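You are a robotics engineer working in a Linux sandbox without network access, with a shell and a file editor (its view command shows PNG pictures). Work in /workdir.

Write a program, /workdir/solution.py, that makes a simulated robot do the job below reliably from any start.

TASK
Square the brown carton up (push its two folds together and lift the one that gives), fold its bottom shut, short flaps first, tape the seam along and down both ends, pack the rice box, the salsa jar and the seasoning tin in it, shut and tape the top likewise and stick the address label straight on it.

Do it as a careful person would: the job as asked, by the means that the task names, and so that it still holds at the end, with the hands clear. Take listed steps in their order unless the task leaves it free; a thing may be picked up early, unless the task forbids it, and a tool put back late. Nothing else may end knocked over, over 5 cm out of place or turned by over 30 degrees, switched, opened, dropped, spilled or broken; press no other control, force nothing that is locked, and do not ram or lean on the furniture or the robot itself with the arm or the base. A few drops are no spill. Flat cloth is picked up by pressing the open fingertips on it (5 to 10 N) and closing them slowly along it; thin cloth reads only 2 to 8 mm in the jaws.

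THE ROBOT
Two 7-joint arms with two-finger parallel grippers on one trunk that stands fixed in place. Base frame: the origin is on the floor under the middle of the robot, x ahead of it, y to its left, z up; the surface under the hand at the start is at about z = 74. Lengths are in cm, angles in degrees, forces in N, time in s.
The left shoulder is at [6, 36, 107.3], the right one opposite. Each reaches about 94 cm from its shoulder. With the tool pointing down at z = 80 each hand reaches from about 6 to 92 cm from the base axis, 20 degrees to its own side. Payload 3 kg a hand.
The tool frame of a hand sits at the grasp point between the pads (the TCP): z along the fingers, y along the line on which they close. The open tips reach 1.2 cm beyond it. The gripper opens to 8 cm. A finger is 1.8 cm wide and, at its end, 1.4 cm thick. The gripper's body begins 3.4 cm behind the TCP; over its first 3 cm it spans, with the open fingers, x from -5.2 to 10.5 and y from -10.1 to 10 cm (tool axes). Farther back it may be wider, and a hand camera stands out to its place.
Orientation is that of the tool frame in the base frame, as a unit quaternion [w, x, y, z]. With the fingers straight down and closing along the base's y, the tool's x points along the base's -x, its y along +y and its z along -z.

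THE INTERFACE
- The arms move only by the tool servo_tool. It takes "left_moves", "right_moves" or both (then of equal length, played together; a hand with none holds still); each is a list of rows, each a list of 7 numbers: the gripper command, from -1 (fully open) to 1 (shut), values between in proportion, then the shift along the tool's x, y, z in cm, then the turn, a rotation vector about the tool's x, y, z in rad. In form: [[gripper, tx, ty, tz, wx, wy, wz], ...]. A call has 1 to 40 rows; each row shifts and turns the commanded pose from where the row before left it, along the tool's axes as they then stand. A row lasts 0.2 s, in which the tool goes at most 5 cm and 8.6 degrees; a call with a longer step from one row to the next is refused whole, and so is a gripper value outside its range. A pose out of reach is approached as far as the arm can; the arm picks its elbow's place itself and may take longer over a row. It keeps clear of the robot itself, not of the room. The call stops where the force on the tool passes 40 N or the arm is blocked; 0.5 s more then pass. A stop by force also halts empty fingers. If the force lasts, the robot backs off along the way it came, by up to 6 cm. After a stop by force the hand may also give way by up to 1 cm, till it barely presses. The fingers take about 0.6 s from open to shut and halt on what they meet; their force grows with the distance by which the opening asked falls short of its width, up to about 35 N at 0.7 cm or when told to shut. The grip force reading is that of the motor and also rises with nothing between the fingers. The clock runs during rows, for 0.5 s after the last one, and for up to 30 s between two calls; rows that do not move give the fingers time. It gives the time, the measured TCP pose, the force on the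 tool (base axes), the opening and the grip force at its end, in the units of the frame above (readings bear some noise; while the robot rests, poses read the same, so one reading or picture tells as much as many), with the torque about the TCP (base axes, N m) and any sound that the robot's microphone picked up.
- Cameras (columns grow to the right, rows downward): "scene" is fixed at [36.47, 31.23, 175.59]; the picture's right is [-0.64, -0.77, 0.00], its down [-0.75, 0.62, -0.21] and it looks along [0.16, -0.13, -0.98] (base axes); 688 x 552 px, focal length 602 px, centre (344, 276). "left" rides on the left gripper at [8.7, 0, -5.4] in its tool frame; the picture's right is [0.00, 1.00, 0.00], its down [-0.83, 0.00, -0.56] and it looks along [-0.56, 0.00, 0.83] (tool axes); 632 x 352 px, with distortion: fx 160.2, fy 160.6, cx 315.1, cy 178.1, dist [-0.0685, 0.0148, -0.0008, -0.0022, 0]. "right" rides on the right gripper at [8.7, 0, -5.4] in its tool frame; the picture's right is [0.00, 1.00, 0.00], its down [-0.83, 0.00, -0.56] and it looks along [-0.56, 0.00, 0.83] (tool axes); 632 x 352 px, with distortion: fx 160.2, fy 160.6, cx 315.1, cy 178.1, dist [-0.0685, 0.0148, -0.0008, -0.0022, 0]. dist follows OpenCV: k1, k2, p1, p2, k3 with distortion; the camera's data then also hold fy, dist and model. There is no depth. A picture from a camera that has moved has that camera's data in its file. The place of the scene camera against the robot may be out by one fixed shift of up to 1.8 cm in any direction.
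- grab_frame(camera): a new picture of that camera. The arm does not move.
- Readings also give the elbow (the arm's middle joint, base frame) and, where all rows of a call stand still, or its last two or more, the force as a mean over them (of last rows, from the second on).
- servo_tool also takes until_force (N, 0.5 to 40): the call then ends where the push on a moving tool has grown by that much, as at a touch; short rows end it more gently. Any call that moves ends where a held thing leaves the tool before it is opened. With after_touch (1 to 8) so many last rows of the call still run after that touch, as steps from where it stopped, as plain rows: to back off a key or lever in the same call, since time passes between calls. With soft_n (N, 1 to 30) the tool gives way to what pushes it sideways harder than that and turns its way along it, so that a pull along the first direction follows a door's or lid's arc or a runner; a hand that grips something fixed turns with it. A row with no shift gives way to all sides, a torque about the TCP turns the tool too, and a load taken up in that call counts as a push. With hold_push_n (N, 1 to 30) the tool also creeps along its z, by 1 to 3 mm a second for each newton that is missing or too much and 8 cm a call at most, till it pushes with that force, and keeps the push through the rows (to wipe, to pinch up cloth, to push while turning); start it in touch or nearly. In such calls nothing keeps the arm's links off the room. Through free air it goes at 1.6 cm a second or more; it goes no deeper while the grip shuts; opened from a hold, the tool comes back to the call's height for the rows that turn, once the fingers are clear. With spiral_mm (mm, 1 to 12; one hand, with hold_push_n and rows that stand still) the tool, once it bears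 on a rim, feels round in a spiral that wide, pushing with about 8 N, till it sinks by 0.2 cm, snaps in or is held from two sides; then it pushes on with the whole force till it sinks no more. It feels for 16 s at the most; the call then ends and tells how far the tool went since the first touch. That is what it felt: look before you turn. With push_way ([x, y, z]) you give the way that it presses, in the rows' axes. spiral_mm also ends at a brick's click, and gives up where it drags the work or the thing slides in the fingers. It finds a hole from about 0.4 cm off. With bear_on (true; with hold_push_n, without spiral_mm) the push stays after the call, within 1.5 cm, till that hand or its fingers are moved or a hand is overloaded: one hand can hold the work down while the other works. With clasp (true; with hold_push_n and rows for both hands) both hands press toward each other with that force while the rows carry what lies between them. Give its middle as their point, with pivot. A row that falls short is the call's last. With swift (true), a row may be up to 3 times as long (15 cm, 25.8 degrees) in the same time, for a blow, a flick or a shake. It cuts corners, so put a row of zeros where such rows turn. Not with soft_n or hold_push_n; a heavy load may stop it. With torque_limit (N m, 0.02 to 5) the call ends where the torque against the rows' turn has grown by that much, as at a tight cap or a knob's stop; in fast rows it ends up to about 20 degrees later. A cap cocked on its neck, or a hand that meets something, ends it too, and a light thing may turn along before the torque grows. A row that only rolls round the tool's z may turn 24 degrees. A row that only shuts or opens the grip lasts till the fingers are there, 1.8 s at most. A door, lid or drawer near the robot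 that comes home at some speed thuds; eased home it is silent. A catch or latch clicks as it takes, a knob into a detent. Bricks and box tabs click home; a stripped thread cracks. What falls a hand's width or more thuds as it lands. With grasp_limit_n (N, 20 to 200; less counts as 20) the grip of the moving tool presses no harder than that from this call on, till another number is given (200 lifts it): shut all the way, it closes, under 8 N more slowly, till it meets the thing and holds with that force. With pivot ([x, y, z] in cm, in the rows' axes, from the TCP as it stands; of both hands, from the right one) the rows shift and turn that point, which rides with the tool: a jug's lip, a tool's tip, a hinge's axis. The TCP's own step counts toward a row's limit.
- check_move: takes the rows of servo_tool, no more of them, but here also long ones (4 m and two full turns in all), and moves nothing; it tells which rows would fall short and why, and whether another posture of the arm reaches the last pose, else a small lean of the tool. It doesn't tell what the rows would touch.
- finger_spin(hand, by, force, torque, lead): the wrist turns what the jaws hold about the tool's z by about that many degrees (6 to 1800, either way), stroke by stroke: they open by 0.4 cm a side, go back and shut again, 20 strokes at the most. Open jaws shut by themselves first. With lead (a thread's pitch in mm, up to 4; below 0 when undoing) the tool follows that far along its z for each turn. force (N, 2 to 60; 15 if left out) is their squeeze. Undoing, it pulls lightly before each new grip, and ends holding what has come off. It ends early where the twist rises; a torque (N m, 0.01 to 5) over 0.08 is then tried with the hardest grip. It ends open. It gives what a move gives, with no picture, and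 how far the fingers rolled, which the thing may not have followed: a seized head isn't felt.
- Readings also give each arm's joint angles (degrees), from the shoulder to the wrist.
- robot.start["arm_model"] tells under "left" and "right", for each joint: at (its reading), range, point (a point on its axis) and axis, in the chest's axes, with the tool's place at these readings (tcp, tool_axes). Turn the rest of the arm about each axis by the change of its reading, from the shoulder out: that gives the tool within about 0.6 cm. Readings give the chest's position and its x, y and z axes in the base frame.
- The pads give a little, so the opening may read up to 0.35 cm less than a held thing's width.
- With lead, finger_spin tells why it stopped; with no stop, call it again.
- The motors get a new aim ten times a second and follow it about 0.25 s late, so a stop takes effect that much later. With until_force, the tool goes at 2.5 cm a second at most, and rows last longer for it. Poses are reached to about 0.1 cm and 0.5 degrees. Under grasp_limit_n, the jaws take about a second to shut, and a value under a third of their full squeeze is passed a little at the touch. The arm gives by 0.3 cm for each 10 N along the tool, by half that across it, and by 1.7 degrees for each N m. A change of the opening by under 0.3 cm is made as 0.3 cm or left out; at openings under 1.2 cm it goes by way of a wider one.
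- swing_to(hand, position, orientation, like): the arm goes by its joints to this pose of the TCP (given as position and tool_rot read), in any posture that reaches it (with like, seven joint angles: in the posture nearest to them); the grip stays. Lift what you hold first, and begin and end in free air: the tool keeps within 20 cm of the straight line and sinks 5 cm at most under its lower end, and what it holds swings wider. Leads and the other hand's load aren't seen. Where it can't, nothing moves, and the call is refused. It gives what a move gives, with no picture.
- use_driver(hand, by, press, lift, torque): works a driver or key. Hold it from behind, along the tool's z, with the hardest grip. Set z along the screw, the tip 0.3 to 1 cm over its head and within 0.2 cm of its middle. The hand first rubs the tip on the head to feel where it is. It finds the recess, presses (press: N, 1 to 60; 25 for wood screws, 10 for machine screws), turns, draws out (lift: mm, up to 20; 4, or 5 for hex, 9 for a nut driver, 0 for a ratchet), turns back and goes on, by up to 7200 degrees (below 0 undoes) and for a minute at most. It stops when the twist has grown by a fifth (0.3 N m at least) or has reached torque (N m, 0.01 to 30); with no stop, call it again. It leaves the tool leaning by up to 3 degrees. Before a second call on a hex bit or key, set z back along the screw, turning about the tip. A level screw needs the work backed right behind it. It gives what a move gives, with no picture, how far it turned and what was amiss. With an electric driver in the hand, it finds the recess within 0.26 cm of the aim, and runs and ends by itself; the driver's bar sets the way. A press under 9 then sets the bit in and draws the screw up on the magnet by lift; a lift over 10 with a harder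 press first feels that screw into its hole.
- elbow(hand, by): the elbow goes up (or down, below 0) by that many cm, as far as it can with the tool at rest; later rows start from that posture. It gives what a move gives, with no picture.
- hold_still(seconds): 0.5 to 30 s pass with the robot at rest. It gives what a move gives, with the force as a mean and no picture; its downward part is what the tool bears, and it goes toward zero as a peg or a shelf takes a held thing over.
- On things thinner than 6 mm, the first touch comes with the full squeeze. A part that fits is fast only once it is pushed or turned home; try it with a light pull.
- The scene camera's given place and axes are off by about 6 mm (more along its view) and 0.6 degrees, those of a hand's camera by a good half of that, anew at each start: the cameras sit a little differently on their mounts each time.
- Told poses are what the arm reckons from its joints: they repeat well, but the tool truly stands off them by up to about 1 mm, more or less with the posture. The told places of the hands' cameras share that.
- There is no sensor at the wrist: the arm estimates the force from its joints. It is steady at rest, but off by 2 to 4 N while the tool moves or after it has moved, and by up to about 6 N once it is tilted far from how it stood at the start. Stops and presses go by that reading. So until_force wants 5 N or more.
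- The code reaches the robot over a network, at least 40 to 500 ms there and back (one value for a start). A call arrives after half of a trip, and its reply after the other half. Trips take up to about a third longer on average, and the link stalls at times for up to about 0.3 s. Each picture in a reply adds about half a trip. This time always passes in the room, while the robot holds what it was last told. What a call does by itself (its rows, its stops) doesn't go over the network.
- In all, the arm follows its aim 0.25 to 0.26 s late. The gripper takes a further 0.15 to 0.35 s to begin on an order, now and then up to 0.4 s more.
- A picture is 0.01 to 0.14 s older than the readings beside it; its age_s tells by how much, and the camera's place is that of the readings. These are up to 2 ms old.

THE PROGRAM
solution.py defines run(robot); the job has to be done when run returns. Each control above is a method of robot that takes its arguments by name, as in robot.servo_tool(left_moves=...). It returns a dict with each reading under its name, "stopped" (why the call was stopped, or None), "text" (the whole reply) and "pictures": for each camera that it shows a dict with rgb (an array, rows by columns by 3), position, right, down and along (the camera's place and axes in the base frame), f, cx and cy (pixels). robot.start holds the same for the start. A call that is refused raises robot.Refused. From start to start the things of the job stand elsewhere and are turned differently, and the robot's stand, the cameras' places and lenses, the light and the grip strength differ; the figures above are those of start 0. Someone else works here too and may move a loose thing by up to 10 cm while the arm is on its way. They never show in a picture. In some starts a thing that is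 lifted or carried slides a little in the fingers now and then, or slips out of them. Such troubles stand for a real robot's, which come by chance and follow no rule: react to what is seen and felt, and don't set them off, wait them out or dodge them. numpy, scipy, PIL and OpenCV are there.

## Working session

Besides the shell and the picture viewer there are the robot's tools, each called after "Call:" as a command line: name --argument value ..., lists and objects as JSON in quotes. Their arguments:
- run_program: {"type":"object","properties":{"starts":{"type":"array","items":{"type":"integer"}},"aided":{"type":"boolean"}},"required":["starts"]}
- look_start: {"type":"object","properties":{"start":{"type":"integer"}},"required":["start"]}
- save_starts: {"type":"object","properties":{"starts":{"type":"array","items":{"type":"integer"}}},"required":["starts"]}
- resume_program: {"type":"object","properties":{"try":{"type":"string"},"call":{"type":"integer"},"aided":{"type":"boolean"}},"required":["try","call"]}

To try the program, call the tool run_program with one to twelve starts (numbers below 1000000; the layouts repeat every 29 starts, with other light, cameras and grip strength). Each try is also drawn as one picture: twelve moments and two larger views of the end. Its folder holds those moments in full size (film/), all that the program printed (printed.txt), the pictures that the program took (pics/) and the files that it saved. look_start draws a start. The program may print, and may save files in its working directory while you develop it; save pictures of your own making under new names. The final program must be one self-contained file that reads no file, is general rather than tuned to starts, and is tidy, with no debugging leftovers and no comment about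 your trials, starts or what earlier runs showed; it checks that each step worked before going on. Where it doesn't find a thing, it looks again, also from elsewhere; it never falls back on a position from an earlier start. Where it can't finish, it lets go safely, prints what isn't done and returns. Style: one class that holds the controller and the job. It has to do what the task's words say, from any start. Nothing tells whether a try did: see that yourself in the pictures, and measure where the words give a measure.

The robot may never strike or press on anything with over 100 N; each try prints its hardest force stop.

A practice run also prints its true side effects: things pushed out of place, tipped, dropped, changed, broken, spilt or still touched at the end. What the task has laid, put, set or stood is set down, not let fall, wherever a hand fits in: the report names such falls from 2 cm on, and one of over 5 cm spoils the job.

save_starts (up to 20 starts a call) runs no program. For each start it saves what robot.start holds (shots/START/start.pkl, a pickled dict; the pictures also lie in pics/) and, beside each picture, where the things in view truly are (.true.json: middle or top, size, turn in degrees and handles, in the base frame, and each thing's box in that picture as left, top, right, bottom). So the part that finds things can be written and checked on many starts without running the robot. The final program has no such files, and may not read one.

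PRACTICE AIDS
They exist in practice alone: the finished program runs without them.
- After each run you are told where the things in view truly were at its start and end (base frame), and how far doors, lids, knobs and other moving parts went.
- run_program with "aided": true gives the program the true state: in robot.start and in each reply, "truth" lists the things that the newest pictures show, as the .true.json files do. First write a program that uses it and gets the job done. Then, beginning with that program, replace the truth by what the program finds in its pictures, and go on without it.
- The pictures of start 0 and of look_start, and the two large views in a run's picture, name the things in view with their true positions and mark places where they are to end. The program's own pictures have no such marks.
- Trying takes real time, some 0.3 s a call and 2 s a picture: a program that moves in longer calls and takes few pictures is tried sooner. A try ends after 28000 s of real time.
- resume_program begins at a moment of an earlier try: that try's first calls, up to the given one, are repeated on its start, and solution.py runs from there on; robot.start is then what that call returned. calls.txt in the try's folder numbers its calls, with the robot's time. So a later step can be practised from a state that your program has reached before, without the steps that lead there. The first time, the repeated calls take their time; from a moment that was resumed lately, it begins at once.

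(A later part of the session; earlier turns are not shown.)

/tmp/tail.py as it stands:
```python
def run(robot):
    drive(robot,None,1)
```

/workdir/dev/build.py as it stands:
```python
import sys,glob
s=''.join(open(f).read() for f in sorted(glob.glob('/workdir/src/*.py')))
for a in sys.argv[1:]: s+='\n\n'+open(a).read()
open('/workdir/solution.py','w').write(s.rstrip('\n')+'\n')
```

Call:
run_program --starts '[0,28,22]' --aided true

```text
start 0: the program ran to its end; ended at 75 s after 24 calls; force stops 0; side effects: none; picture: runs/047_start0/film.png
truly, at the start (base frame, cm): rice box middle [39.5, 56.7, 77.6], turned 18.0 degrees; brown carton inside top [42.0, 24.0, 82.3], turned -90.0 degrees; salsa jar middle [36.0, -9.8, 77.5], turned -90.0 degrees; seasoning tin middle [43.1, 47.5, 77.7], turned 86.0 degrees; address label middle [57.0, 53.0, 81.5], turned -90.0 degrees; brown carton back top flap middle [55.6, 8.0, 75.1], turned to 0.0 degrees (shut 90.0, open 0.0); brown carton back wall middle [46.5, 8.0, 75.1], turned to 178.0 degrees (shut 90.0, open 0.0); brown carton back bottom flap middle [37.4, 8.0, 75.1], turned to 0.0 degrees (shut 90.0, open 0.0); red tape gun middle [50.4, -18.1, 76.9], turned 10.0 degrees; label feeder middle [59.6, 53.0, 77.7], turned -90.0 degrees; brown carton front top flap middle [55.6, 24.0, 74.2], turned to 0.0 degrees (shut 90.0, open 0.0); brown carton left top flap middle [55.2, 27.5, 74.8], turned to 0.0 degrees (shut 90.0, open 0.0); brown carton left bottom flap middle [37.7, 27.5, 74.8], turned to 0.0 degrees (shut 90.0, open 0.0); brown carton left wall middle [46.5, 27.5, 74.8], turned to 2.0 degrees (shut 90.0, open 0.0); brown carton front bottom flap middle [37.4, 24.0, 74.2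], turned to 0.0 degrees (shut 90.0, open 0.0); leaflet middle [87.9, 16.0, 87.3], turned -90.0 degrees
truly, at the end (base frame, cm): brown carton middle [46.6, 25.5, 85.8], turned -90.0 degrees; rice box middle [39.5, 56.7, 77.6], turned 18.0 degrees; brown carton inside top [42.1, 17.4, 86.7], turned -90.0 degrees; salsa jar middle [36.0, -9.8, 77.5], turned -90.0 degrees; seasoning tin middle [43.1, 47.5, 77.7], turned 86.0 degrees; address label middle [57.0, 53.0, 81.5], turned -90.0 degrees; brown carton left bottom flap middle [37.8, 18.7, 97.4], turned to 0.0 degrees (shut 90.0, open 0.0); brown carton left wall middle [46.6, 18.7, 97.4], turned to 83.3 degrees (shut 90.0, open 0.0); brown carton left top flap middle [55.3, 18.6, 97.4], turned to 0.0 degrees (shut 90.0, open 0.0); brown carton front bottom flap middle [37.5, 25.6, 85.8], turned to 0.0 degrees (shut 90.0, open 0.0); brown carton back wall middle [46.5, 9.2, 85.8], turned to 96.7 degrees (shut 90.0, open 0.0); brown carton back top flap middle [55.7, 9.1, 85.8], turned to 0.0 degrees (shut 90.0, open 0.0); brown carton back bottom flap middle [37.4, 9.2, 85.8], turned to 0.0 degrees (shut 90.0, open 0.0); brown carton front top flap middle [55.7, 25.5, 85.8], turned to 0.1 degrees (shut 90.0, open 0.0); red tape gun middle [50.4, -18.1, 76.9], turned 10.0 degrees
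truly, parts that move: brown carton back top flap turns from 90 (shut) to 0 (open) degrees: 0 at the start, 0 to 0 on the way, 0 at the end; brown carton back wall turns from 90 (shut) to 0 (open) degrees: 178 at the start, 45 to 178 on the way, 96.7 at the end; brown carton back bottom flap turns from 90 (shut) to 0 (open) degrees: 0 at the start, 0 to 0 on the way, 0 at the end; brown carton front top flap turns from 90 (shut) to 0 (open) degrees: 0 at the start, 0 to 0.1 on the way, 0.1 at the end; brown carton left top flap turns from 90 (shut) to 0 (open) degrees: 0 at the start, 0 to 0 on the way, 0 at the end; brown carton left bottom flap turns from 90 (shut) to 0 (open) degrees: 0 at the start, 0 to 0 on the way, 0 at the end; brown carton left wall turns from 90 (shut) to 0 (open) degrees: 2 at the start, 2 to 135 on the way, 83.3 at the end; brown carton front bottom flap turns from 90 (shut) to 0 (open) degrees: 0 at the start, 0 to 0 on the way, 0 at the end

start 28: the program ran to its end; ended at 75 s after 24 calls; force stops 0; side effects: none; picture: runs/047_start28/film.png
truly, at the start (base frame, cm): brown carton middle [51.5, 24.0, 74.2], turned -90.0 degrees; rice box middle [50.7, 58.5, 77.6], turned -49.0 degrees; brown carton inside top [47.0, 24.0, 82.3], turned -90.0 degrees; salsa jar middle [41.0, -9.8, 77.5], turned -90.0 degrees; seasoning tin middle [65.2, 42.9, 77.7], turned -22.0 degrees; address label middle [62.0, 53.0, 81.5], turned -90.0 degrees; brown carton back wall middle [51.5, 8.0, 75.1], turned to 178.0 degrees (shut 90.0, open 0.0); brown carton back bottom flap middle [42.4, 8.0, 75.1], turned to 0.0 degrees (shut 90.0, open 0.0); brown carton back top flap middle [60.6, 8.0, 75.1], turned to 0.0 degrees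 (shut 90.0, open 0.0); brown carton front bottom flap middle [42.4, 24.0, 74.2], turned to 0.0 degrees (shut 90.0, open 0.0); brown carton left wall middle [51.5, 27.5, 74.8], turned to 2.0 degrees (shut 90.0, open 0.0); brown carton left bottom flap middle [42.7, 27.5, 74.8], turned to 0.0 degrees (shut 90.0, open 0.0); label feeder middle [64.6, 53.0, 77.7], turned -90.0 degrees; brown carton front top flap middle [60.6, 24.0, 74.2], turned to 0.0 degrees (shut 90.0, open 0.0); brown carton left top flap middle [60.2, 27.5, 74.8], turned to 0.0 degrees (shut 90.0, open 0.0); red tape gun middle [55.4, -18.1, 76.9], turned 10.0 degrees
truly, at the end (base frame, cm): brown carton middle [51.6, 24.9, 85.8], turned -90.0 degrees; rice box middle [50.7, 58.5, 77.6], turned -49.0 degrees; salsa jar middle [41.0, -9.8, 77.5], turned -90.0 degrees; seasoning tin middle [65.2, 42.9, 77.7], turned -22.0 degrees; address label middle [62.0, 53.0, 81.5], turned -90.0 degrees; brown carton left bottom flap middle [42.9, 17.6, 97.5], turned to 0.0 degrees (shut 90.0, open 0.0); brown carton left wall middle [51.6, 17.7, 97.5], turned to 85.0 degrees (shut 90.0, open 0.0); brown carton left top flap middle [60.4, 17.7, 97.5], turned to 0.0 degrees (shut 90.0, open 0.0); brown carton front bottom flap middle [42.5, 24.8, 85.8], turned to 0.0 degrees (shut 90.0, open 0.0); brown carton back wall middle [51.7, 8.5, 85.8], turned to 95.0 degrees (shut 90.0, open 0.0); brown carton back bottom flap middle [42.5, 8.5, 85.8], turned to 0.0 degrees (shut 90.0, open 0.0); brown carton front top flap middle [60.7, 24.9, 85.8], turned to 0.1 degrees (shut 90.0, open 0.0); brown carton back top flap middle [60.8, 8.5, 85.8], turned to 0.0 degrees (shut 90.0, open 0.0); red tape gun middle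 [55.4, -18.1, 76.9], turned 10.0 degrees
truly, parts that move: brown carton back wall turns from 90 (shut) to 0 (open) degrees: 178 at the start, 45 to 178 on the way, 95 at the end; brown carton back bottom flap turns from 90 (shut) to 0 (open) degrees: 0 at the start, 0 to 0 on the way, 0 at the end; brown carton back top flap turns from 90 (shut) to 0 (open) degrees: 0 at the start, 0 to 0 on the way, 0 at the end; brown carton front bottom flap turns from 90 (shut) to 0 (open) degrees: 0 at the start, 0 to 0 on the way, 0 at the end; brown carton left wall turns from 90 (shut) to 0 (open) degrees: 2 at the start, 2 to 135 on the way, 85 at the end; brown carton left bottom flap turns from 90 (shut) to 0 (open) degrees: 0 at the start, 0 to 0 on the way, 0 at the end; brown carton front top flap turns from 90 (shut) to 0 (open) degrees: 0 at the start, 0 to 0.1 on the way, 0.1 at the end; brown carton left top flap turns from 90 (shut) to 0 (open) degrees: 0 at the start, 0 to 0 on the way, 0 at the end

start 22: the program ran to its end; ended at 71 s after 24 calls; force stops 0; side effects: none; picture: runs/047_start22/film.png
truly, at the start (base frame, cm): rice box middle [45.4, 45.2, 77.6], turned 130.0 degrees; brown carton inside top [52.0, 19.0, 82.3], turned -90.0 degrees; salsa jar middle [46.0, -14.8, 77.5], turned -90.0 degrees; seasoning tin middle [64.6, 37.7, 77.7], turned -99.0 degrees; address label middle [67.0, 48.0, 81.5], turned -90.0 degrees; brown carton back wall middle [56.5, 3.0, 75.1], turned to 178.0 degrees (shut 90.0, open 0.0); brown carton back bottom flap middle [47.4, 3.0, 75.1], turned to 0.0 degrees (shut 90.0, open 0.0); brown carton back top flap middle [65.6, 3.0, 75.1], turned to 0.0 degrees (shut 90.0, open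 0.0); brown carton left bottom flap middle [47.7, 22.5, 74.8], turned to 0.0 degrees (shut 90.0, open 0.0); red tape gun middle [60.4, -23.1, 76.9], turned 10.0 degrees; brown carton front bottom flap middle [47.4, 19.0, 74.2], turned to 0.0 degrees (shut 90.0, open 0.0); brown carton left wall middle [56.5, 22.5, 74.8], turned to 2.0 degrees (shut 90.0, open 0.0); brown carton front top flap middle [65.6, 19.0, 74.2], turned to 0.0 degrees (shut 90.0, open 0.0); brown carton left top flap middle [65.2, 22.5, 74.8], turned to 0.0 degrees (shut 90.0, open 0.0)
truly, at the end (base frame, cm): brown carton middle [56.6, 20.8, 85.5], turned -89.0 degrees; rice box middle [45.4, 45.2, 77.6], turned 130.0 degrees; salsa jar middle [46.0, -14.8, 77.5], turned -90.0 degrees; seasoning tin middle [64.6, 37.7, 77.7], turned -99.0 degrees; address label middle [67.0, 48.0, 81.5], turned -90.0 degrees; brown carton left bottom flap middle [47.9, 15.1, 97.0], turned to 0.0 degrees (shut 90.0, open 0.0); brown carton left wall middle [56.7, 15.2, 97.0], turned to 77.1 degrees (shut 90.0, open 0.0); brown carton left top flap middle [65.4, 15.3, 97.0], turned to 0.0 degrees (shut 90.0, open 0.0); brown carton front bottom flap middle [47.4, 20.7, 85.5], turned to 0.0 degrees (shut 90.0, open 0.0); brown carton back bottom flap middle [47.7, 4.4, 85.6], turned to 0.0 degrees (shut 90.0, open 0.0); brown carton front top flap middle [65.7, 21.0, 85.5], turned to 0.1 degrees (shut 90.0, open 0.0); brown carton back wall middle [56.8, 4.5, 85.6], turned to 102.9 degrees (shut 90.0, open 0.0); brown carton back top flap middle [65.9, 4.6, 85.6], turned to 0.0 degrees (shut 90.0, open 0.0); red tape gun middle [60.4, -23.1, 76.9], turned 10.0 degrees
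truly, parts that move: brown carton back wall turns from 90 (shut) to 0 (open) degrees: 178 at the start, 45 to 178 on the way, 102.9 at the end; brown carton back bottom flap turns from 90 (shut) to 0 (open) degrees: 0 at the start, 0 to 0 on the way, 0 at the end; brown carton back top flap turns from 90 (shut) to 0 (open) degrees: 0 at the start, 0 to 0 on the way, 0 at the end; brown carton left bottom flap turns from 90 (shut) to 0 (open) degrees: 0 at the start, 0 to 0 on the way, 0 at the end; brown carton front bottom flap turns from 90 (shut) to 0 (open) degrees: 0 at the start, 0 to 0 on the way, 0 at the end; brown carton left wall turns from 90 (shut) to 0 (open) degrees: 2 at the start, 2 to 135 on the way, 77.1 at the end; brown carton front top flap turns from 90 (shut) to 0 (open) degrees: 0 at the start, 0 to 0.1 on the way, 0.1 at the end; brown carton left top flap turns from 90 (shut) to 0 (open) degrees: 0 at the start, 0 to 0 on the way, 0 at the end
```

```bash
cd /workdir; ls; wc -l src/*.py dev/*.py; cat dev/go.sh; cat dev/x_dev.py
```

```text
dev
pics
runs
shots
solution.py
src
start0
   134 src/a_head.py
    86 src/a_models.py
   204 src/b_sight.py
   215 src/b_ways.py
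   247 src/c_motion.py
   299 src/d_job.py
   133 dev/base.py
     4 dev/build.py
    21 dev/data.py
    23 dev/diag.py
   272 dev/ex.py
    16 dev/f1.py
    10 dev/iktest.py
    26 dev/kin.py
    34 dev/lay.py
    20 dev/lay2.py
    13 dev/mont.py
    22 dev/off.py
    83 dev/plan.py
    27 dev/see.py
    33 dev/t_plan.py
    19 dev/t_search.py
    14 dev/t_table.py
    63 dev/x_dev.py
    14 dev/x_reach.py
    38 dev/x_survey.py
  2070 total
#!/bin/sh
# usage: go.sh "args of drive" [appendix]
cd /workdir; printf 'def run(robot):\n    drive(robot%s)\n' "${1:+,$1}" > /tmp/tail.py; python dev/build.py dev/x_dev.py ${2:-/tmp/tail.py}; python -c "import ast;ast.parse(open('solution.py').read())"
import pickle,time,os,glob,traceback
np.set_printoptions(precision=1, suppress=True, linewidth=170)
NAMES={'rice':'rice box','jar':'salsa jar','tin':'seasoning tin','gun':'red tape gun','label':'address label','leaflet':'leaflet'}
class Count:
    def __init__(s,r): s.r=r; s.n=0; s.start=r.start; s.Refused=r.Refused
    def __getattr__(s,k):
        f=getattr(s.r,k)
        def g(**kw): s.n+=1; return f(**kw)
        return g
class Dev(Packer):
    T={}; nv=0; LOUD=False
    def log(s,*a): print(f"[{s.robot.n} t{s.reading['time']:.0f}]",*a,file=s.out); s.out.flush()
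    def note(s,r):
        for t in r.get('truth') or []: s.T[t['name']]=t
        n=len(s.sounds); r=super().note(r)
        if s.sounds[n:] or r.get('stopped'): s.log('   >>',s.sounds[n:],(r.get('stopped') or '')[:90])
        return r
    def carton_truth(s):
        T=s.T
        if 'brown carton' not in T: return ''
        o=' '.join(f"{n.split()[2][:2]}{n.split()[3][0].upper()}{t['now']:.0f}" for n,t in sorted(T.items()) if 'now' in t and 'carton' in n and abs(t['now'])>0.5)
        t=T['brown carton']; return f"{t['centre']} yaw {t['yaw']} tilt {t.get('tilt')} {o}"
    def snap(s,h):
        v=super().snap(h); s.nv+=1
        pickle.dump(dict(view=dict(v,rgb=np.float16(v['rgb']),seen=np.float16(v['seen'])),T=dict(s.T),places=dict(s.places),state=s.state,hand=h,pose=s.pose(h)),open(f'v{s.robot.n:03d}.pkl','wb'))
        return v
    def track(s,views,name,model=None):
        old=s.places[name].copy(); m=super().track(views,name,model); p=s.places[name]; t=s.T.get(NAMES.get(name))
        if name=='carton': s.log('  see',model,p,f'{m:.2f}','moved',p-old,s.carton_truth())
        elif len(views)==1 or np.linalg.norm((p-old)[:2])>0.8: s.log('  see',name,p,f'{m:.2f}','moved',p-old,'err',t and (p[:2]-t['centre'][:2]).round(2).tolist(),t and round(wrap(p[2]-t['yaw'],90),1))
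        return m
    def choose(s,options):
        t=time.process_time(); c=super().choose(options)
        s.log('  chose',[x if not isinstance(x,np.ndarray) or x.ndim==1 else x[:3,[0,3]].T.ravel() for x in c] if isinstance(c,tuple) else c,f'{time.process_time()-t:.0f}s'); return c
    def move(s,ways,*a,**k):
        try: return super().move(ways,*a,**k)
        finally:
            if k.get('rest') or k.get('until_force'): s.log('     mv',*[f"{h[0]} {s.pose(h)[:3,3]} F{s.force(h)} w{s.width(h)}" for h in ways])
    def swing(s,h,*a):
        super().swing(h,*a); s.log('     swing',h,s.joints(h).round(0),'off',np.abs(s.joints(h)-a[1]).max().round(0))
def start(robot,resume=None):
    robot=Count(robot); first=0
    if resume:
        folder,first=resume; folder=glob.glob(f'/workdir/runs/{folder}*')[0]
        d=pickle.load(open(f'{folder}/state{first}.pkl','rb')); s=Dev.__new__(Dev); s.__dict__.update(d); s.robot=robot; robot.n=d['calls']; s.out=open('log.txt','w'); s.note(robot.start)
    else:
        s=Dev(robot); s.out=open('log.txt','w'); s.note(robot.start)
    return s,first
def save(s,i):
    d={k:v for k,v in s.__dict__.items() if k not in('robot','out')}; d['calls']=s.robot.n; pickle.dump(d,open(f'state{i}.pkl','wb'))
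def drive(robot,resume=None,last=99):
    s,first=start(robot,resume); t0=time.time()
    for i,(name,step) in enumerate(s.steps()):
        if i<first: continue
        save(s,i)
        if i>last: break
        s.log('STEP',i,name)
        try: step()
        except Exception as e:
            s.log(traceback.format_exc()); print('FAILED',i,name,repr(e)[:200]); break
        if i==0: s.log(s.places)
    else: save(s,i+1); print('all done')
    s.log('END real',round(time.time()-t0)); return s
```

```bash
cd /workdir; cat src/a_head.py src/a_models.py
```

```text
"""Erect a carton, tape its bottom, pack it, tape its top and label it.

Lengths are in cm and angles in degrees. A pose is a 4 x 4 matrix, a way is a list of poses, and
a place is (x, y, yaw) on the table.
"""
import heapq
import itertools
import time

import cv2
import numpy as np
from scipy.spatial import ConvexHull
from scipy.spatial.transform import Rotation

HANDS = ("left", "right")
SIDE = {"left": 1, "right": -1}
OTHER = {"left": "right", "right": "left"}
X, Y, Z = np.eye(3)
TABLE = 74.0
HIGH = 112.0            # a hand at this height is above everything on the table
TIP = 1.2               # the fingertips reach this far beyond the TCP
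OPEN = 8.0
UNFIT = 20.0            # a plan that costs this much cannot be carried out


def shift(x=0.0, y=0.0, z=0.0):
    pose = np.eye(4)
    pose[:3, 3] = x, y, z
    return pose


def turn(axis, angle):
    pose = np.eye(4)
    pose[:3, :3] = Rotation.from_rotvec(np.asarray(axis) * np.radians(angle)).as_matrix()
    return pose


def frame(place, z=TABLE):
    return shift(place[0], place[1], z) @ turn(Z, place[2])


def pointing(fingers, camera):
    """The tool's orientation with its fingers and its camera's side along these unit vectors."""
    pose = np.eye(4)
    pose[:3, :3] = np.column_stack([camera, np.cross(fingers, camera), fingers])
    return pose


def at_height(pose, z):
    return shift(z=z - pose[2, 3]) @ pose


def apply(pose, points):
    return np.asarray(points) @ np.swapaxes(pose[..., :3, :3], -1, -2) + pose[..., None, :3, 3]


def wrap(angle, period=360):
    return (angle + period / 2) % period - period / 2


def sin(angle):
    return np.sin(np.radians(angle))


def cos(angle):
    return np.cos(np.radians(angle))


def stretch(ways, step, angle):
    """Fill in ways that are played together, so that no step or turn is longer than given."""
    filled = {hand: [way[0]] for hand, way in ways.items()}
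    for ends in zip(*(zip(way, way[1:]) for way in ways.values())):
        moves = [(b[:3, 3] - a[:3, 3], Rotation.from_matrix(a[:3, :3].T @ b[:3, :3]).as_rotvec())
                 for a, b in ends]
        count = int(np.ceil(max(max(np.linalg.norm(move) / step, np.degrees(np.linalg.norm(spin)) / angle)
                                for move, spin in moves) - 1e-6)) or 1
        shares = np.arange(1, count + 1)[:, None] / count
        for way, (a, _), (move, spin) in zip(filled.values(), ends, moves):
            poses = np.tile(a, (count, 1, 1))
            poses[:, :3, 3] += shares * move
            poses[:, :3, :3] = a[:3, :3] @ Rotation.from_rotvec(shares * spin).as_matrix()
            way.extend(poses)
    return {hand: np.array(way) for hand, way in filled.items()}


def block(pose, low, high):
    """An obstacle: a box between two corners in the axes of a pose."""
    low, high = np.array(low, float), np.array(high, float)
    return np.linalg.inv(pose @ shift(*(low + high) / 2)), (high - low) / 2


def clearance(balls, blocks):
    """The gap between each ball (x, y, z, radius) and the nearest block."""
    gap = np.full(balls.shape[:-1], 99.0)
    for inverse, half in blocks:
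        out = np.abs(balls[..., :3] @ inverse[:3, :3].T + inverse[:3, 3]) - half
        gap = np.minimum(gap, np.linalg.norm(np.maximum(out, 0), axis=-1) + np.minimum(out.max(-1), 0))
    return gap - balls[..., 3]


def crowding(gap, wanted):
    """A cost that rises as a gap falls below the wanted one, and rules out an overlap."""
    return 4 * np.clip(1 - gap / wanted, 0, None) ** 2 + UNFIT * (gap < 0)


def cheapest(options):
    """The best of some (choice, costs), or None. The costs are iterators, read only as far as needed."""
    heap = [(0.0, index, 0.0, choice, costs) for index, (choice, costs) in enumerate(options)]
    give_up = time.process_time() + 90
    while heap and time.process_time() < give_up:
        rank, index, total, choice, costs = heapq.heappop(heap)
        cost = next(costs, None)
        if cost is None:
            return choice
        if total + cost < UNFIT:
            heapq.heappush(heap, (rank + cost - 0.5, index, total + cost, choice, costs))
    return None


def hand_balls(poses, opening=OPEN, load=()):
    """Balls that fill the gripper, its camera, the wrist and a load at each of the poses."""
    balls = [(0, y, z, radius) for y in np.linspace(-8.1, 8.1, 7) for z, radius in ((-5.5, 2.1), (-9, 2.5))]
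    balls += [(-3.5, 0, -6.5, 1.9), (8.9, 0, -6.8, 2.0), (5, 0, -9, 1.4),
              (0, 0, -14, 4.6), (0, 0, -19, 4.8), (0, 0, -24, 4.8)]
    for side in (1, -1):
        balls += [(0, side * (opening / 2 + out), z, radius)
                  for out, z, radius in ((0.6, 0.3, 0.9), (0.8, -1.0, 0.95), (1.5, -2.4, 1.2))]
    return placed(np.asarray(poses), np.array([*balls, *load]))


def placed(poses, balls):
    centres = apply(poses, balls[:, :3])
    return np.concatenate([centres, np.broadcast_to(balls[:, 3:], centres.shape[:-1] + (1,))], -1)



def box(xs, ys, zs):
    return np.array(list(itertools.product(xs, ys, zs)), float)


def drum(x, y, radius, zs):
    return np.array([(x + radius * cos(a), y + radius * sin(a), z) for a in range(0, 360, 15) for z in zs])


def both_ways(half):
    return -half, half


def bounds(name):
    points = np.concatenate([points for _, points in MODELS[name]])
    return points.min(0), points.max(0)


def lattice(low, high):
    """Small balls that fill a box."""
    points = box(*(np.linspace(a, b, 2 + int((b - a) / 3)) for a, b in zip(low, high)))
    return np.c_[points, np.zeros(len(points))]


def blocks_of(name, place):
    if name == "leaflet":
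        return [block(frame(place) @ LEAFLET, (0, -21.5, -20), (25, 21.5, 31))]
    if name == "jar":
        return [block(frame(place) @ turn(Z, a), (-2.7, -1.5, -5), (2.7, 1.5, 7)) for a in (0, 60, 120)]
    return [block(frame(place), points.min(0) - 5 * Z * (points[:, 2].min() < 2), points.max(0))
            for _, points in MODELS[name]]


def carton(hinge, short, long):
    """The standing carton, with its upper flaps folded in by these angles."""
    parts = [box(both_ways(LONG + SKIN), both_ways(WIDE + SKIN), (0, hinge + SKIN))]
    for side in (1, -1):
        parts.append(np.concatenate([box((side * (LONG - out * sin(short)),), both_ways(WIDE - 0.3),
                                         (hinge - 0.35 + out * cos(short),)) for out in (0, FLAP)]))
        parts.append(np.concatenate([box(both_ways(LONG - 0.2), (side * (WIDE - out * sin(long)),),
                                         (hinge + out * cos(long),)) for out in (0, FLAP)]))
    return [("brown", part) for part in parts]


LONG, WIDE = 11.65, 8.2             # from the carton's middle to the hinges of its short and long flaps
WALL, FLAP = 10.1, 8.05             # the height of its walls and of its flaps
UPTURNED, UPRIGHT = 18.2, 10.4      # the height of the upper hinges, upside down and the right way up
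SKIN = 0.15                         # its outer faces lie this far outside the hinges
PAD_EDGE = [(0.76, 5.0, 0.95), (0.76, 5.0, -0.44), (-0.98, 5.0, -0.44)]     # of the open finger at +y
RIM = 0.8
LEAFLET = shift(-9.6) @ turn(Y, 34)     # the leaflet leans back from its lower edge

# Hue (or None), saturation and brightness of each colour, where the table's grey has brightness 1.
COLOURS = {"brown": ((15, 38), (0.24, 0.9), (0.2, 9)), "yellow": ((35, 55), (0.45, 2), (0.3, 9)),
           "gold": ((33, 58), (0.28, 2), (0.3, 9)), "red": ((-18, 14), (0.36, 2), (0.2, 9)),
           "orange": ((16, 36), (0.45, 2), (0.3, 9)), "green": ((85, 175), (0.22, 2), (-1, 9)),
           "white": (None, (-1, 0.25), (1.25, 9)), "silver": (None, (-1, 0.28), (1.22, 99)),
           "slate": ((170, 280), (-0.02, 0.6), (-1, 0.9)), "dark": (None, (-1, 0.45), (-1, 0.5))}

# A model is a list of convex parts, each in front of those before it, with the colours that it may show.
MODELS = {
    "flat": [("brown", box(both_ways(13.1), both_ways(19.5), (0.3, 0.9)))],
    "tall": [("brown", box(both_ways(13.1), both_ways(WIDE + SKIN), (0, 2 * (LONG + SKIN))))],
    "tube": carton(UPTURNED, 0, 0), "bottom folded": carton(UPTURNED, 90, 46),
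    "bottom taped": carton(UPTURNED, 90, 90),
    "on its side": [("brown", box((-13.1, 5.3), both_ways(WIDE + SKIN), (0, 2 * (LONG + SKIN))))],
    "open": carton(UPRIGHT, 0, 0), "spread": carton(UPRIGHT, -41, -19),
    "top folded": carton(UPRIGHT, 60, 46), "top taped": carton(UPRIGHT, 90, 90),
    "rice": [("yellow", box(both_ways(5.25), both_ways(2.0), (0, 7.2)))],
    "jar": [("red white", drum(0, 0, 2.7, (0, 5.8))), ("gold white", drum(0, 0, 2.6, (6.0, 7.0)))],
    "tin": [("green silver", box(both_ways(2.8), both_ways(1.7), (0, 7.0))),
            ("silver", box(both_ways(2.8), both_ways(1.7), (7.0, 7.4)))],
    "gun": [("red", box((-15.2, -2.4), (-2.8, -0.6), (1.3, 4.5))),
            ("orange dark", np.r_[drum(14.2, -5.15, 1.1, (0.9, 5.7)), box((7.0,), (5.0,), (0.9, 5.7))]),
            ("orange", drum(3.6, 0.9, 5.3, (0.9, 5.7))), ("red", drum(3.6, 0.9, 3.8, (5.8,)))],
    "label": [("slate dark", box((-3.3, 8.5), both_ways(6.0), (0, 7.4))),
              ("white", box(both_ways(5.7), both_ways(3.8), (7.5,)))],
    "leaflet": [(colour, apply(LEAFLET, box((0,), ys, zs))) for colour, ys, zs in (
        ("white", both_ways(21), (0, 10)), ("brown", (-4.4, 4.4), (2.3, 7.8)), ("brown", (-18.5, -9), (1.2, 8.2)))],
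}
GOODS = "rice", "jar", "tin"
THINGS = "leaflet", "gun", "label", *GOODS
SEEN, WELL_SEEN = 0.1, 0.4      # the merits of a fit that shows a thing, and of one that leaves no doubt
YAWS = {"jar": (0,), "flat": range(0, 180, 15), "rice": range(0, 180, 20), "tin": range(0, 180, 30),
        "leaflet": range(-75, 76, 15)}
```

```bash
cd /workdir; cat src/b_ways.py
```

```text
# The hands' ways in the carton's frame: x runs along the seam, away from the robot, and z up from the table.
# A script is a list of moves; each is the length of its steps and a list of (left, right) poses, in which
# None holds a hand still.

def touching(point, orientation, part=(0, 0, TIP)):
    """The pose in which a part of the tool, given in its own axes, is at a point."""
    return shift(*point) @ orientation @ shift(*np.negative(part))


def opposite(pose):
    return pose, turn(Z, 180) @ pose


def only(hand, poses):
    return [(pose, None) if hand == "left" else (None, pose) for pose in poses]


def raised(pair, height):
    return [shift(z=height) @ pose for pose in pair]


def either_way(script):
    """A script, and its image in a mirror along the seam, in which the hands exchange their parts."""
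    mirror = np.diag([1.0, -1.0, 1.0, 1.0])
    return script, [(step, [[None if pose is None else mirror @ pose @ mirror for pose in pair[::-1]] for pair in pairs])
                    for step, pairs in script]


def ways_of(script, pose=shift(z=TABLE)):
    return {hand: [pose @ each for each in itertools.accumulate(way, lambda a, b: a if b is None else b)]
            for hand, way in zip(HANDS, zip(*(pair for _, pairs in script for pair in pairs)))}


def sliding(start, end, far_hand, lift):
    """Clasp the flat carton by the ends of its flaps, and take it from one place to another."""
    def ends(place, gap, height):
        pair = [frame(place, height) @ touching((side * (13.1 + gap), 0, 0.15), pointing(-Z, -X), (side * 0.9, 0, TIP))
                for side in (1, -1)]
        return pair if far_hand == "left" else pair[::-1]

    return [(3, [ends(start, 1, 12), ends(start, 1, 2)]), (1, [ends(start, 1, 0)]), (0.4, [ends(start, -0.55, 0)]),
            (1.5, [ends(start + share * (end - start), -0.55, lift) for share in np.linspace(0, 1, 13)]),
            (1, [ends(end, -0.55, 0)]), (0.6, [ends(end, 1, 0)]), (3, [ends(end, 1, 12)])]


def squaring(lean):
    """Push the folds together and lift the right one; bend the walls past square, so that they spring back to it."""
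    def folds(opened, push=0.0, tipped=None, right_tilt=None):
        if tipped is None:
            tipped = np.interp(opened, (10, 30, 50, 90, 130, 160), (0, 6, 20, 37, 55, 68))
        lifted = opened - tipped
        left_tilt = 45 if right_tilt else np.interp(lifted, (10, 24, 30, 80), (-lean, 0, 0, 45))
        corner = np.array([0, 8 if right_tilt else np.interp(opened, (50, 125), (-3.5, 8)), 0.35])
        right_tilt = right_tilt or np.interp(lifted, (3, 12), (-lean, 0)) + np.interp(tipped, (20, 70), (0, 45))
        out = np.interp(opened, (2, 60), (0, 0.3)) - push
        return (touching(corner + (0, 23 * cos(tipped) + out, 23 * sin(tipped)), turn(X, -left_tilt) @ pointing(-Z, Y),
                         (-0.9, 0, np.interp(tipped, (0, 10), (1.0, 0.4)))),
                touching(corner + (0, -16 * cos(lifted) - out, 16 * sin(lifted)),
                         turn(X, right_tilt) @ pointing(-Z, -Y), (-0.9, 0, 0.45)))

    opening = [folds(angle, np.interp(angle, (6, 12, 20, 30, 50), (1.05, 0.7, 0.4, 0.25, 0)))
               for angle in (4, 6, 9, 12, 16, *range(20, 131, 5), 133)]
    back = [folds(angle, 0, np.interp(angle, (95, 133), (60, 56.3)), 45) for angle in range(125, 99, -5)]
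    back += [folds(angle, 0, tipped, tilt)
             for angle, tipped, tilt in ((97, 65, 42), (95, 72, 38), (93, 80, 35), (92, 86, 34))]
    left, right = back[-1]
    return [(3, [raised(folds(2, -1), 12), raised(folds(2, -1), 2)]), (1, [folds(2, -1)]), (0.5, [folds(2, 1.05)]),
            (1, opening[:12]), (1, opening[12:]), (1, opening[-1:] * 38), (1, back), (0.5, [(shift(y=6) @ left, shift(y=-2) @ right)]),
            (3, [(shift(0, 9, 3) @ left, shift(0, -3, 14) @ right)])]


def turning(start, end, quarter, lift=1.5):
    """Clasp the long walls and roll the carton on by a quarter turn: 1 upturns it, 2 and 3 set it upright."""
    (along, up), hands_roll, squeeze = {1: ((-6, -2), -90, 0.6), 2: ((5.5, -1.5), -20, 0.6),
                                        3: ((5.5, WALL / 2 + 3), -90, 1.1)}[quarter]
    corners = box(both_ways(LONG + 0.2), (0,), (-13.1 if quarter == 1 else -WALL / 2 - 0.25, 13.1))

    def clasp(share, gap, height=0):
        roll = turn(Y, 90 * (quarter + share))
        body = frame(start + share * (end - start), height - apply(roll, corners)[:, 2].min())
        return [body @ shift(*apply(roll, [(along, side * (WIDE + SKIN + gap + TIP), up)])[0])
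                @ turn(Y, hands_roll + 90 * share) @ pointing(-side * Y, Z) for side in (1, -1)]

    return [(3, [clasp(0, 5, 8), clasp(0, 4)]), (1.5, [clasp(0, 1)]), (0.5, [clasp(0, -squeeze)]),
            (1, [clasp(0, -squeeze, lift)]), (2, [clasp(share, -squeeze, lift) for share in np.linspace(0, 1, 13)]),
            (0.7, [clasp(1, -squeeze)]), (1, [clasp(1, 1), clasp(1, 3.5)]), (3, [clasp(1, 5, 8)])]


def short_flaps(hinge, inward, up, aside=0, yaw=0):
    """The inner fingers at the short flaps, so far inward of their hinges and above them."""
    far, near = (touching((LONG - inward, aside, hinge - 0.35 + up),
                          turn(Y, lean) @ turn(Z, yaw) @ turn(X, -10) @ pointing(-Z, Y), (0, -5.4, TIP))
                 for lean in (np.interp(inward, (-1, 3), (-18, 0)), 0))
    return far, turn(Z, 180) @ near


def long_flaps(hinge, inward, up):
    return opposite(touching((0, WIDE - inward, hinge + up), turn(X, -20) @ pointing(-Z, Y), (-0.9, 0, TIP)))


def round_the_corners(hinge):
    return opposite(shift(11, 13, hinge + 11) @ turn(X, -15) @ pointing(-Z, Y))


def folding_bottom():
    """Fold the short flaps far in, so that they spring back level, and then the long ones."""
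    def short(*points):
        return [short_flaps(UPTURNED, *point, yaw=-10) for point in points]

    def long(*points):
        return [long_flaps(UPTURNED, *point) for point in points]

    return [(3, short((-2, 11), (-1.5, 7))), (1.5, short((0, 7), (1.2, 6.6), (2.6, 5.2), (3.6, 3), (3.8, 0))),
            (1.5, short((3.8, -2), (3.3, -3.4), (2.6, -3.5))), (2.5, short((3.6, -3.2), (3.8, 0), (3, 4), (0, 10))),
            (3, [round_the_corners(UPTURNED), *long((-4, 11), (-1.5, 7))]),
            (1.5, long((0, 7), (1.2, 6.6), (2.6, 5.7), (3.6, 4.5), (4.3, 2.5), (4.5, 0.3))),
            (3, long((4, 4), (-1, 9), (-8, 12)))]


def spreading():
    """Bend the top flaps outward, to make room for the hands."""
    return [(3, [short_flaps(UPRIGHT, 2.8, up) for up in (12, 6.2)]),
            (1.5, [short_flaps(UPRIGHT, 1.4 - 6.3 * sin(a), 6.3 * cos(a) + 0.2 * sin(a)) for a in np.linspace(0, 85, 7)]),
            (2.5, [short_flaps(UPRIGHT, -2, 6), short_flaps(UPRIGHT, -1, 12)]),
            (3, [round_the_corners(UPRIGHT), long_flaps(UPRIGHT, 3.6, 12), long_flaps(UPRIGHT, 3.6, 6)]),
            (1.5, [long_flaps(UPRIGHT, 1.9 - 6 * sin(a), 6 * cos(a) + 0.6) for a in np.linspace(0, 45, 5)]),
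            (3, [long_flaps(UPRIGHT, 2, 8), long_flaps(UPRIGHT, 0, 14)])]


def folding_top():
    """Fold the short flaps; the left hand holds both down while the right hand shuts its long flap on them."""
    def short(*points):
        return [(short_flaps(UPRIGHT, inward + 9.4, *rest)[0], short_flaps(UPRIGHT, inward, *rest)[1])
                for inward, *rest in points]

    def long(hand, *points):
        return only(hand, [long_flaps(UPRIGHT, *point)[HANDS.index(hand)] for point in points])

    def one(hand, *points):
        return only(hand, [pair[HANDS.index(hand)] for pair in short(*points)])

    arc = (-2.5, 6.6), (0, 7), (1.2, 6.6), (2.6, 5.7), (3.4, 4.5), (4, 2.5), (4.2, 0.3)
    return [(3, short((-7.5, 11), (-7, 4.8))),
            (1.5, short((-5, 5), (-2.5, 6.3), (0, 6.8, 0.5), (1.2, 6.6, 1.5), (2.6, 5.7, 2.7), (4, 4, 3.5),
                        (5, 2.4, 4.5), (5.2, 0.6, 4.5))),
            (1.5, one("right", (5.2, -0.2, 4.5)) + one("left", (7.65, 0.6, 4.5), (7.65, 0.1, 4.5))),
            (3, one("right", (4, 3, 4.5), (2, 11, 4.5)) + only("right", round_the_corners(UPRIGHT)[1:])
             + long("right", (-5.5, 11), (-4.3, 6.3))),
            (1.5, long("right", *arc)),
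            (3, one("left", (7.65, 11, 4.5)) + long("left", (-5.5, 11), (-4.3, 6.3))), (1.5, long("left", *arc)),
            (3, [long_flaps(UPRIGHT, *point) for point in ((4, 4), (-1, 9), (-8, 14))])]


GUN_GRIP = shift(-4, -1.7, 2.6) @ pointing(-Z, -X)      # the hand on the gun's handle, in the gun's frame
ROLLER = shift(14.2, -5.15, 2.6)
GUN_BALLS = placed(np.linalg.inv(GUN_GRIP), np.array(
    [(x, -1.7, 2.9, 1.6) for x in (-14, -11, -8)]
    + [(x, y, z, radius) for z in (1.2, 4.6) for x, y, radius in (
        (14.2, -5.15, 1.2), (12, -2.5, 1.2), (10, 0, 1.2), *((3.6 + 4.1 * cos(a), 0.9 + 4.1 * sin(a), 1.2) for a in range(0, 360, 45)))]))


def rolling(hinge, along, up, tilt):
    """The right hand, with the gun's roller at a point and its handle raised by the tilt."""
    return shift(along, 0, hinge + up) @ turn(Y, tilt) @ turn(X, 90) @ np.linalg.inv(ROLLER) @ GUN_GRIP


def pressing(hinge, along, up, tilt):
    """The left hand, with one finger on each long flap."""
    return touching((along, 0, hinge + up), turn(Y, -tilt) @ pointing(-Z, -X), (0.9 * np.sign(tilt), 0, TIP))


def taping(hinge):
    """Roll the tape up the far wall, along the seam and down the near wall, and draw the gun off to cut it."""
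    def gun(*points):
        return only("right", [rolling(hinge, *point) for point in points])

    def holder(*points):
        return only("left", [pressing(hinge, *point) for point in points])

    aside = only("left", [shift(y=6) @ pressing(hinge, -9, 5, 20), shift(y=18) @ pressing(hinge, -3, 9, 0)])
    return [(3, [(pressing(hinge, -8.5, 12, 40), rolling(hinge, 15, 10, 90))] + holder((-8.5, 7, 40))),
            (1.5, holder((-8.5, 1, 40))), (0.4, holder((-8.5, -0.35, 40))),
            (3, gun((14.5, -5, 90))), (0.5, gun((12.3, -5, 90))), (1, gun((12.3, -0.3, 90))),
            (0.5, gun((12.1, 0.5, 90), (11.5, 0.95, 90), (10.5, 1, 90))), (1, gun((-3, 1, 90))),
            (3, holder((-8.5, 3, 40)) + aside), (1, gun((-4, 1, 75), (-5, 1, 60), (-6, 0.9, 45), (-7, 0.85, 32))),
            (3, [(shift(y=12) @ pressing(hinge, 7, 10, 0), None)] + holder((7, 10, 0), (7, 1.5, 0))),
            (0.3, holder((7, -0.3, 0))), (1, gun((-11.5, 0.85, 32))),
            (0.5, gun((-12.6, 0.85, 32), (-13.2, 0.2, 32), (-13.2, -1, 32), (-12.6, -1.3, 32))),
            (1, gun((-12.6, -7, 32))), (1, gun((-15, -7, 32), (-15, 6, 32))),
            (3, [(shift(y=10) @ pressing(hinge, 7, 14, 0), None)])]


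FLOOR = 0.65        # the height of the carton's floor
SLOTS = {"rice": (4.6, 2.7), "jar": (-4.7, -3.2), "tin": (-4.7, 3.2)}       # where the TCP lets each go


def grasps(name):
    """The ways to hold a thing from above: (cost, the hand's pose in the thing's frame, the width held)."""
    if name == "gun":
        return [(0, GUN_GRIP, 2.2)]
    length, width, height = np.ptp(bounds(name), axis=0)
    options = {"rice": [(off / 3, yaw, off, width) for yaw in (0, 180) for off in (1.2, 2.4)],
               "tin": [(0, yaw, 0, width) for yaw in (0, 180)] + [(1.5, yaw, 0, length) for yaw in (90, 270)],
               "jar": [(0, yaw, 0, width) for yaw in range(0, 360, 30)]}[name]
    return [(cost, turn(Z, yaw) @ shift(off, 0, height - 0.6) @ pointing(-Z, -X), held) for cost, yaw, off, held in options]


def stowing(name, grasp, width):
    """The hand's pose when a thing, leaning inward, touches the carton's floor with one edge."""
    x, y = SLOTS[name]
    out = np.sign(x)
    return (shift(x - out * width / 2, y, FLOOR) @ turn(Y, -8 * out) @ shift(out * width / 2, 0, grasp[2, 3])
            @ pointing(-Z, -np.sign(y) * Y))
```

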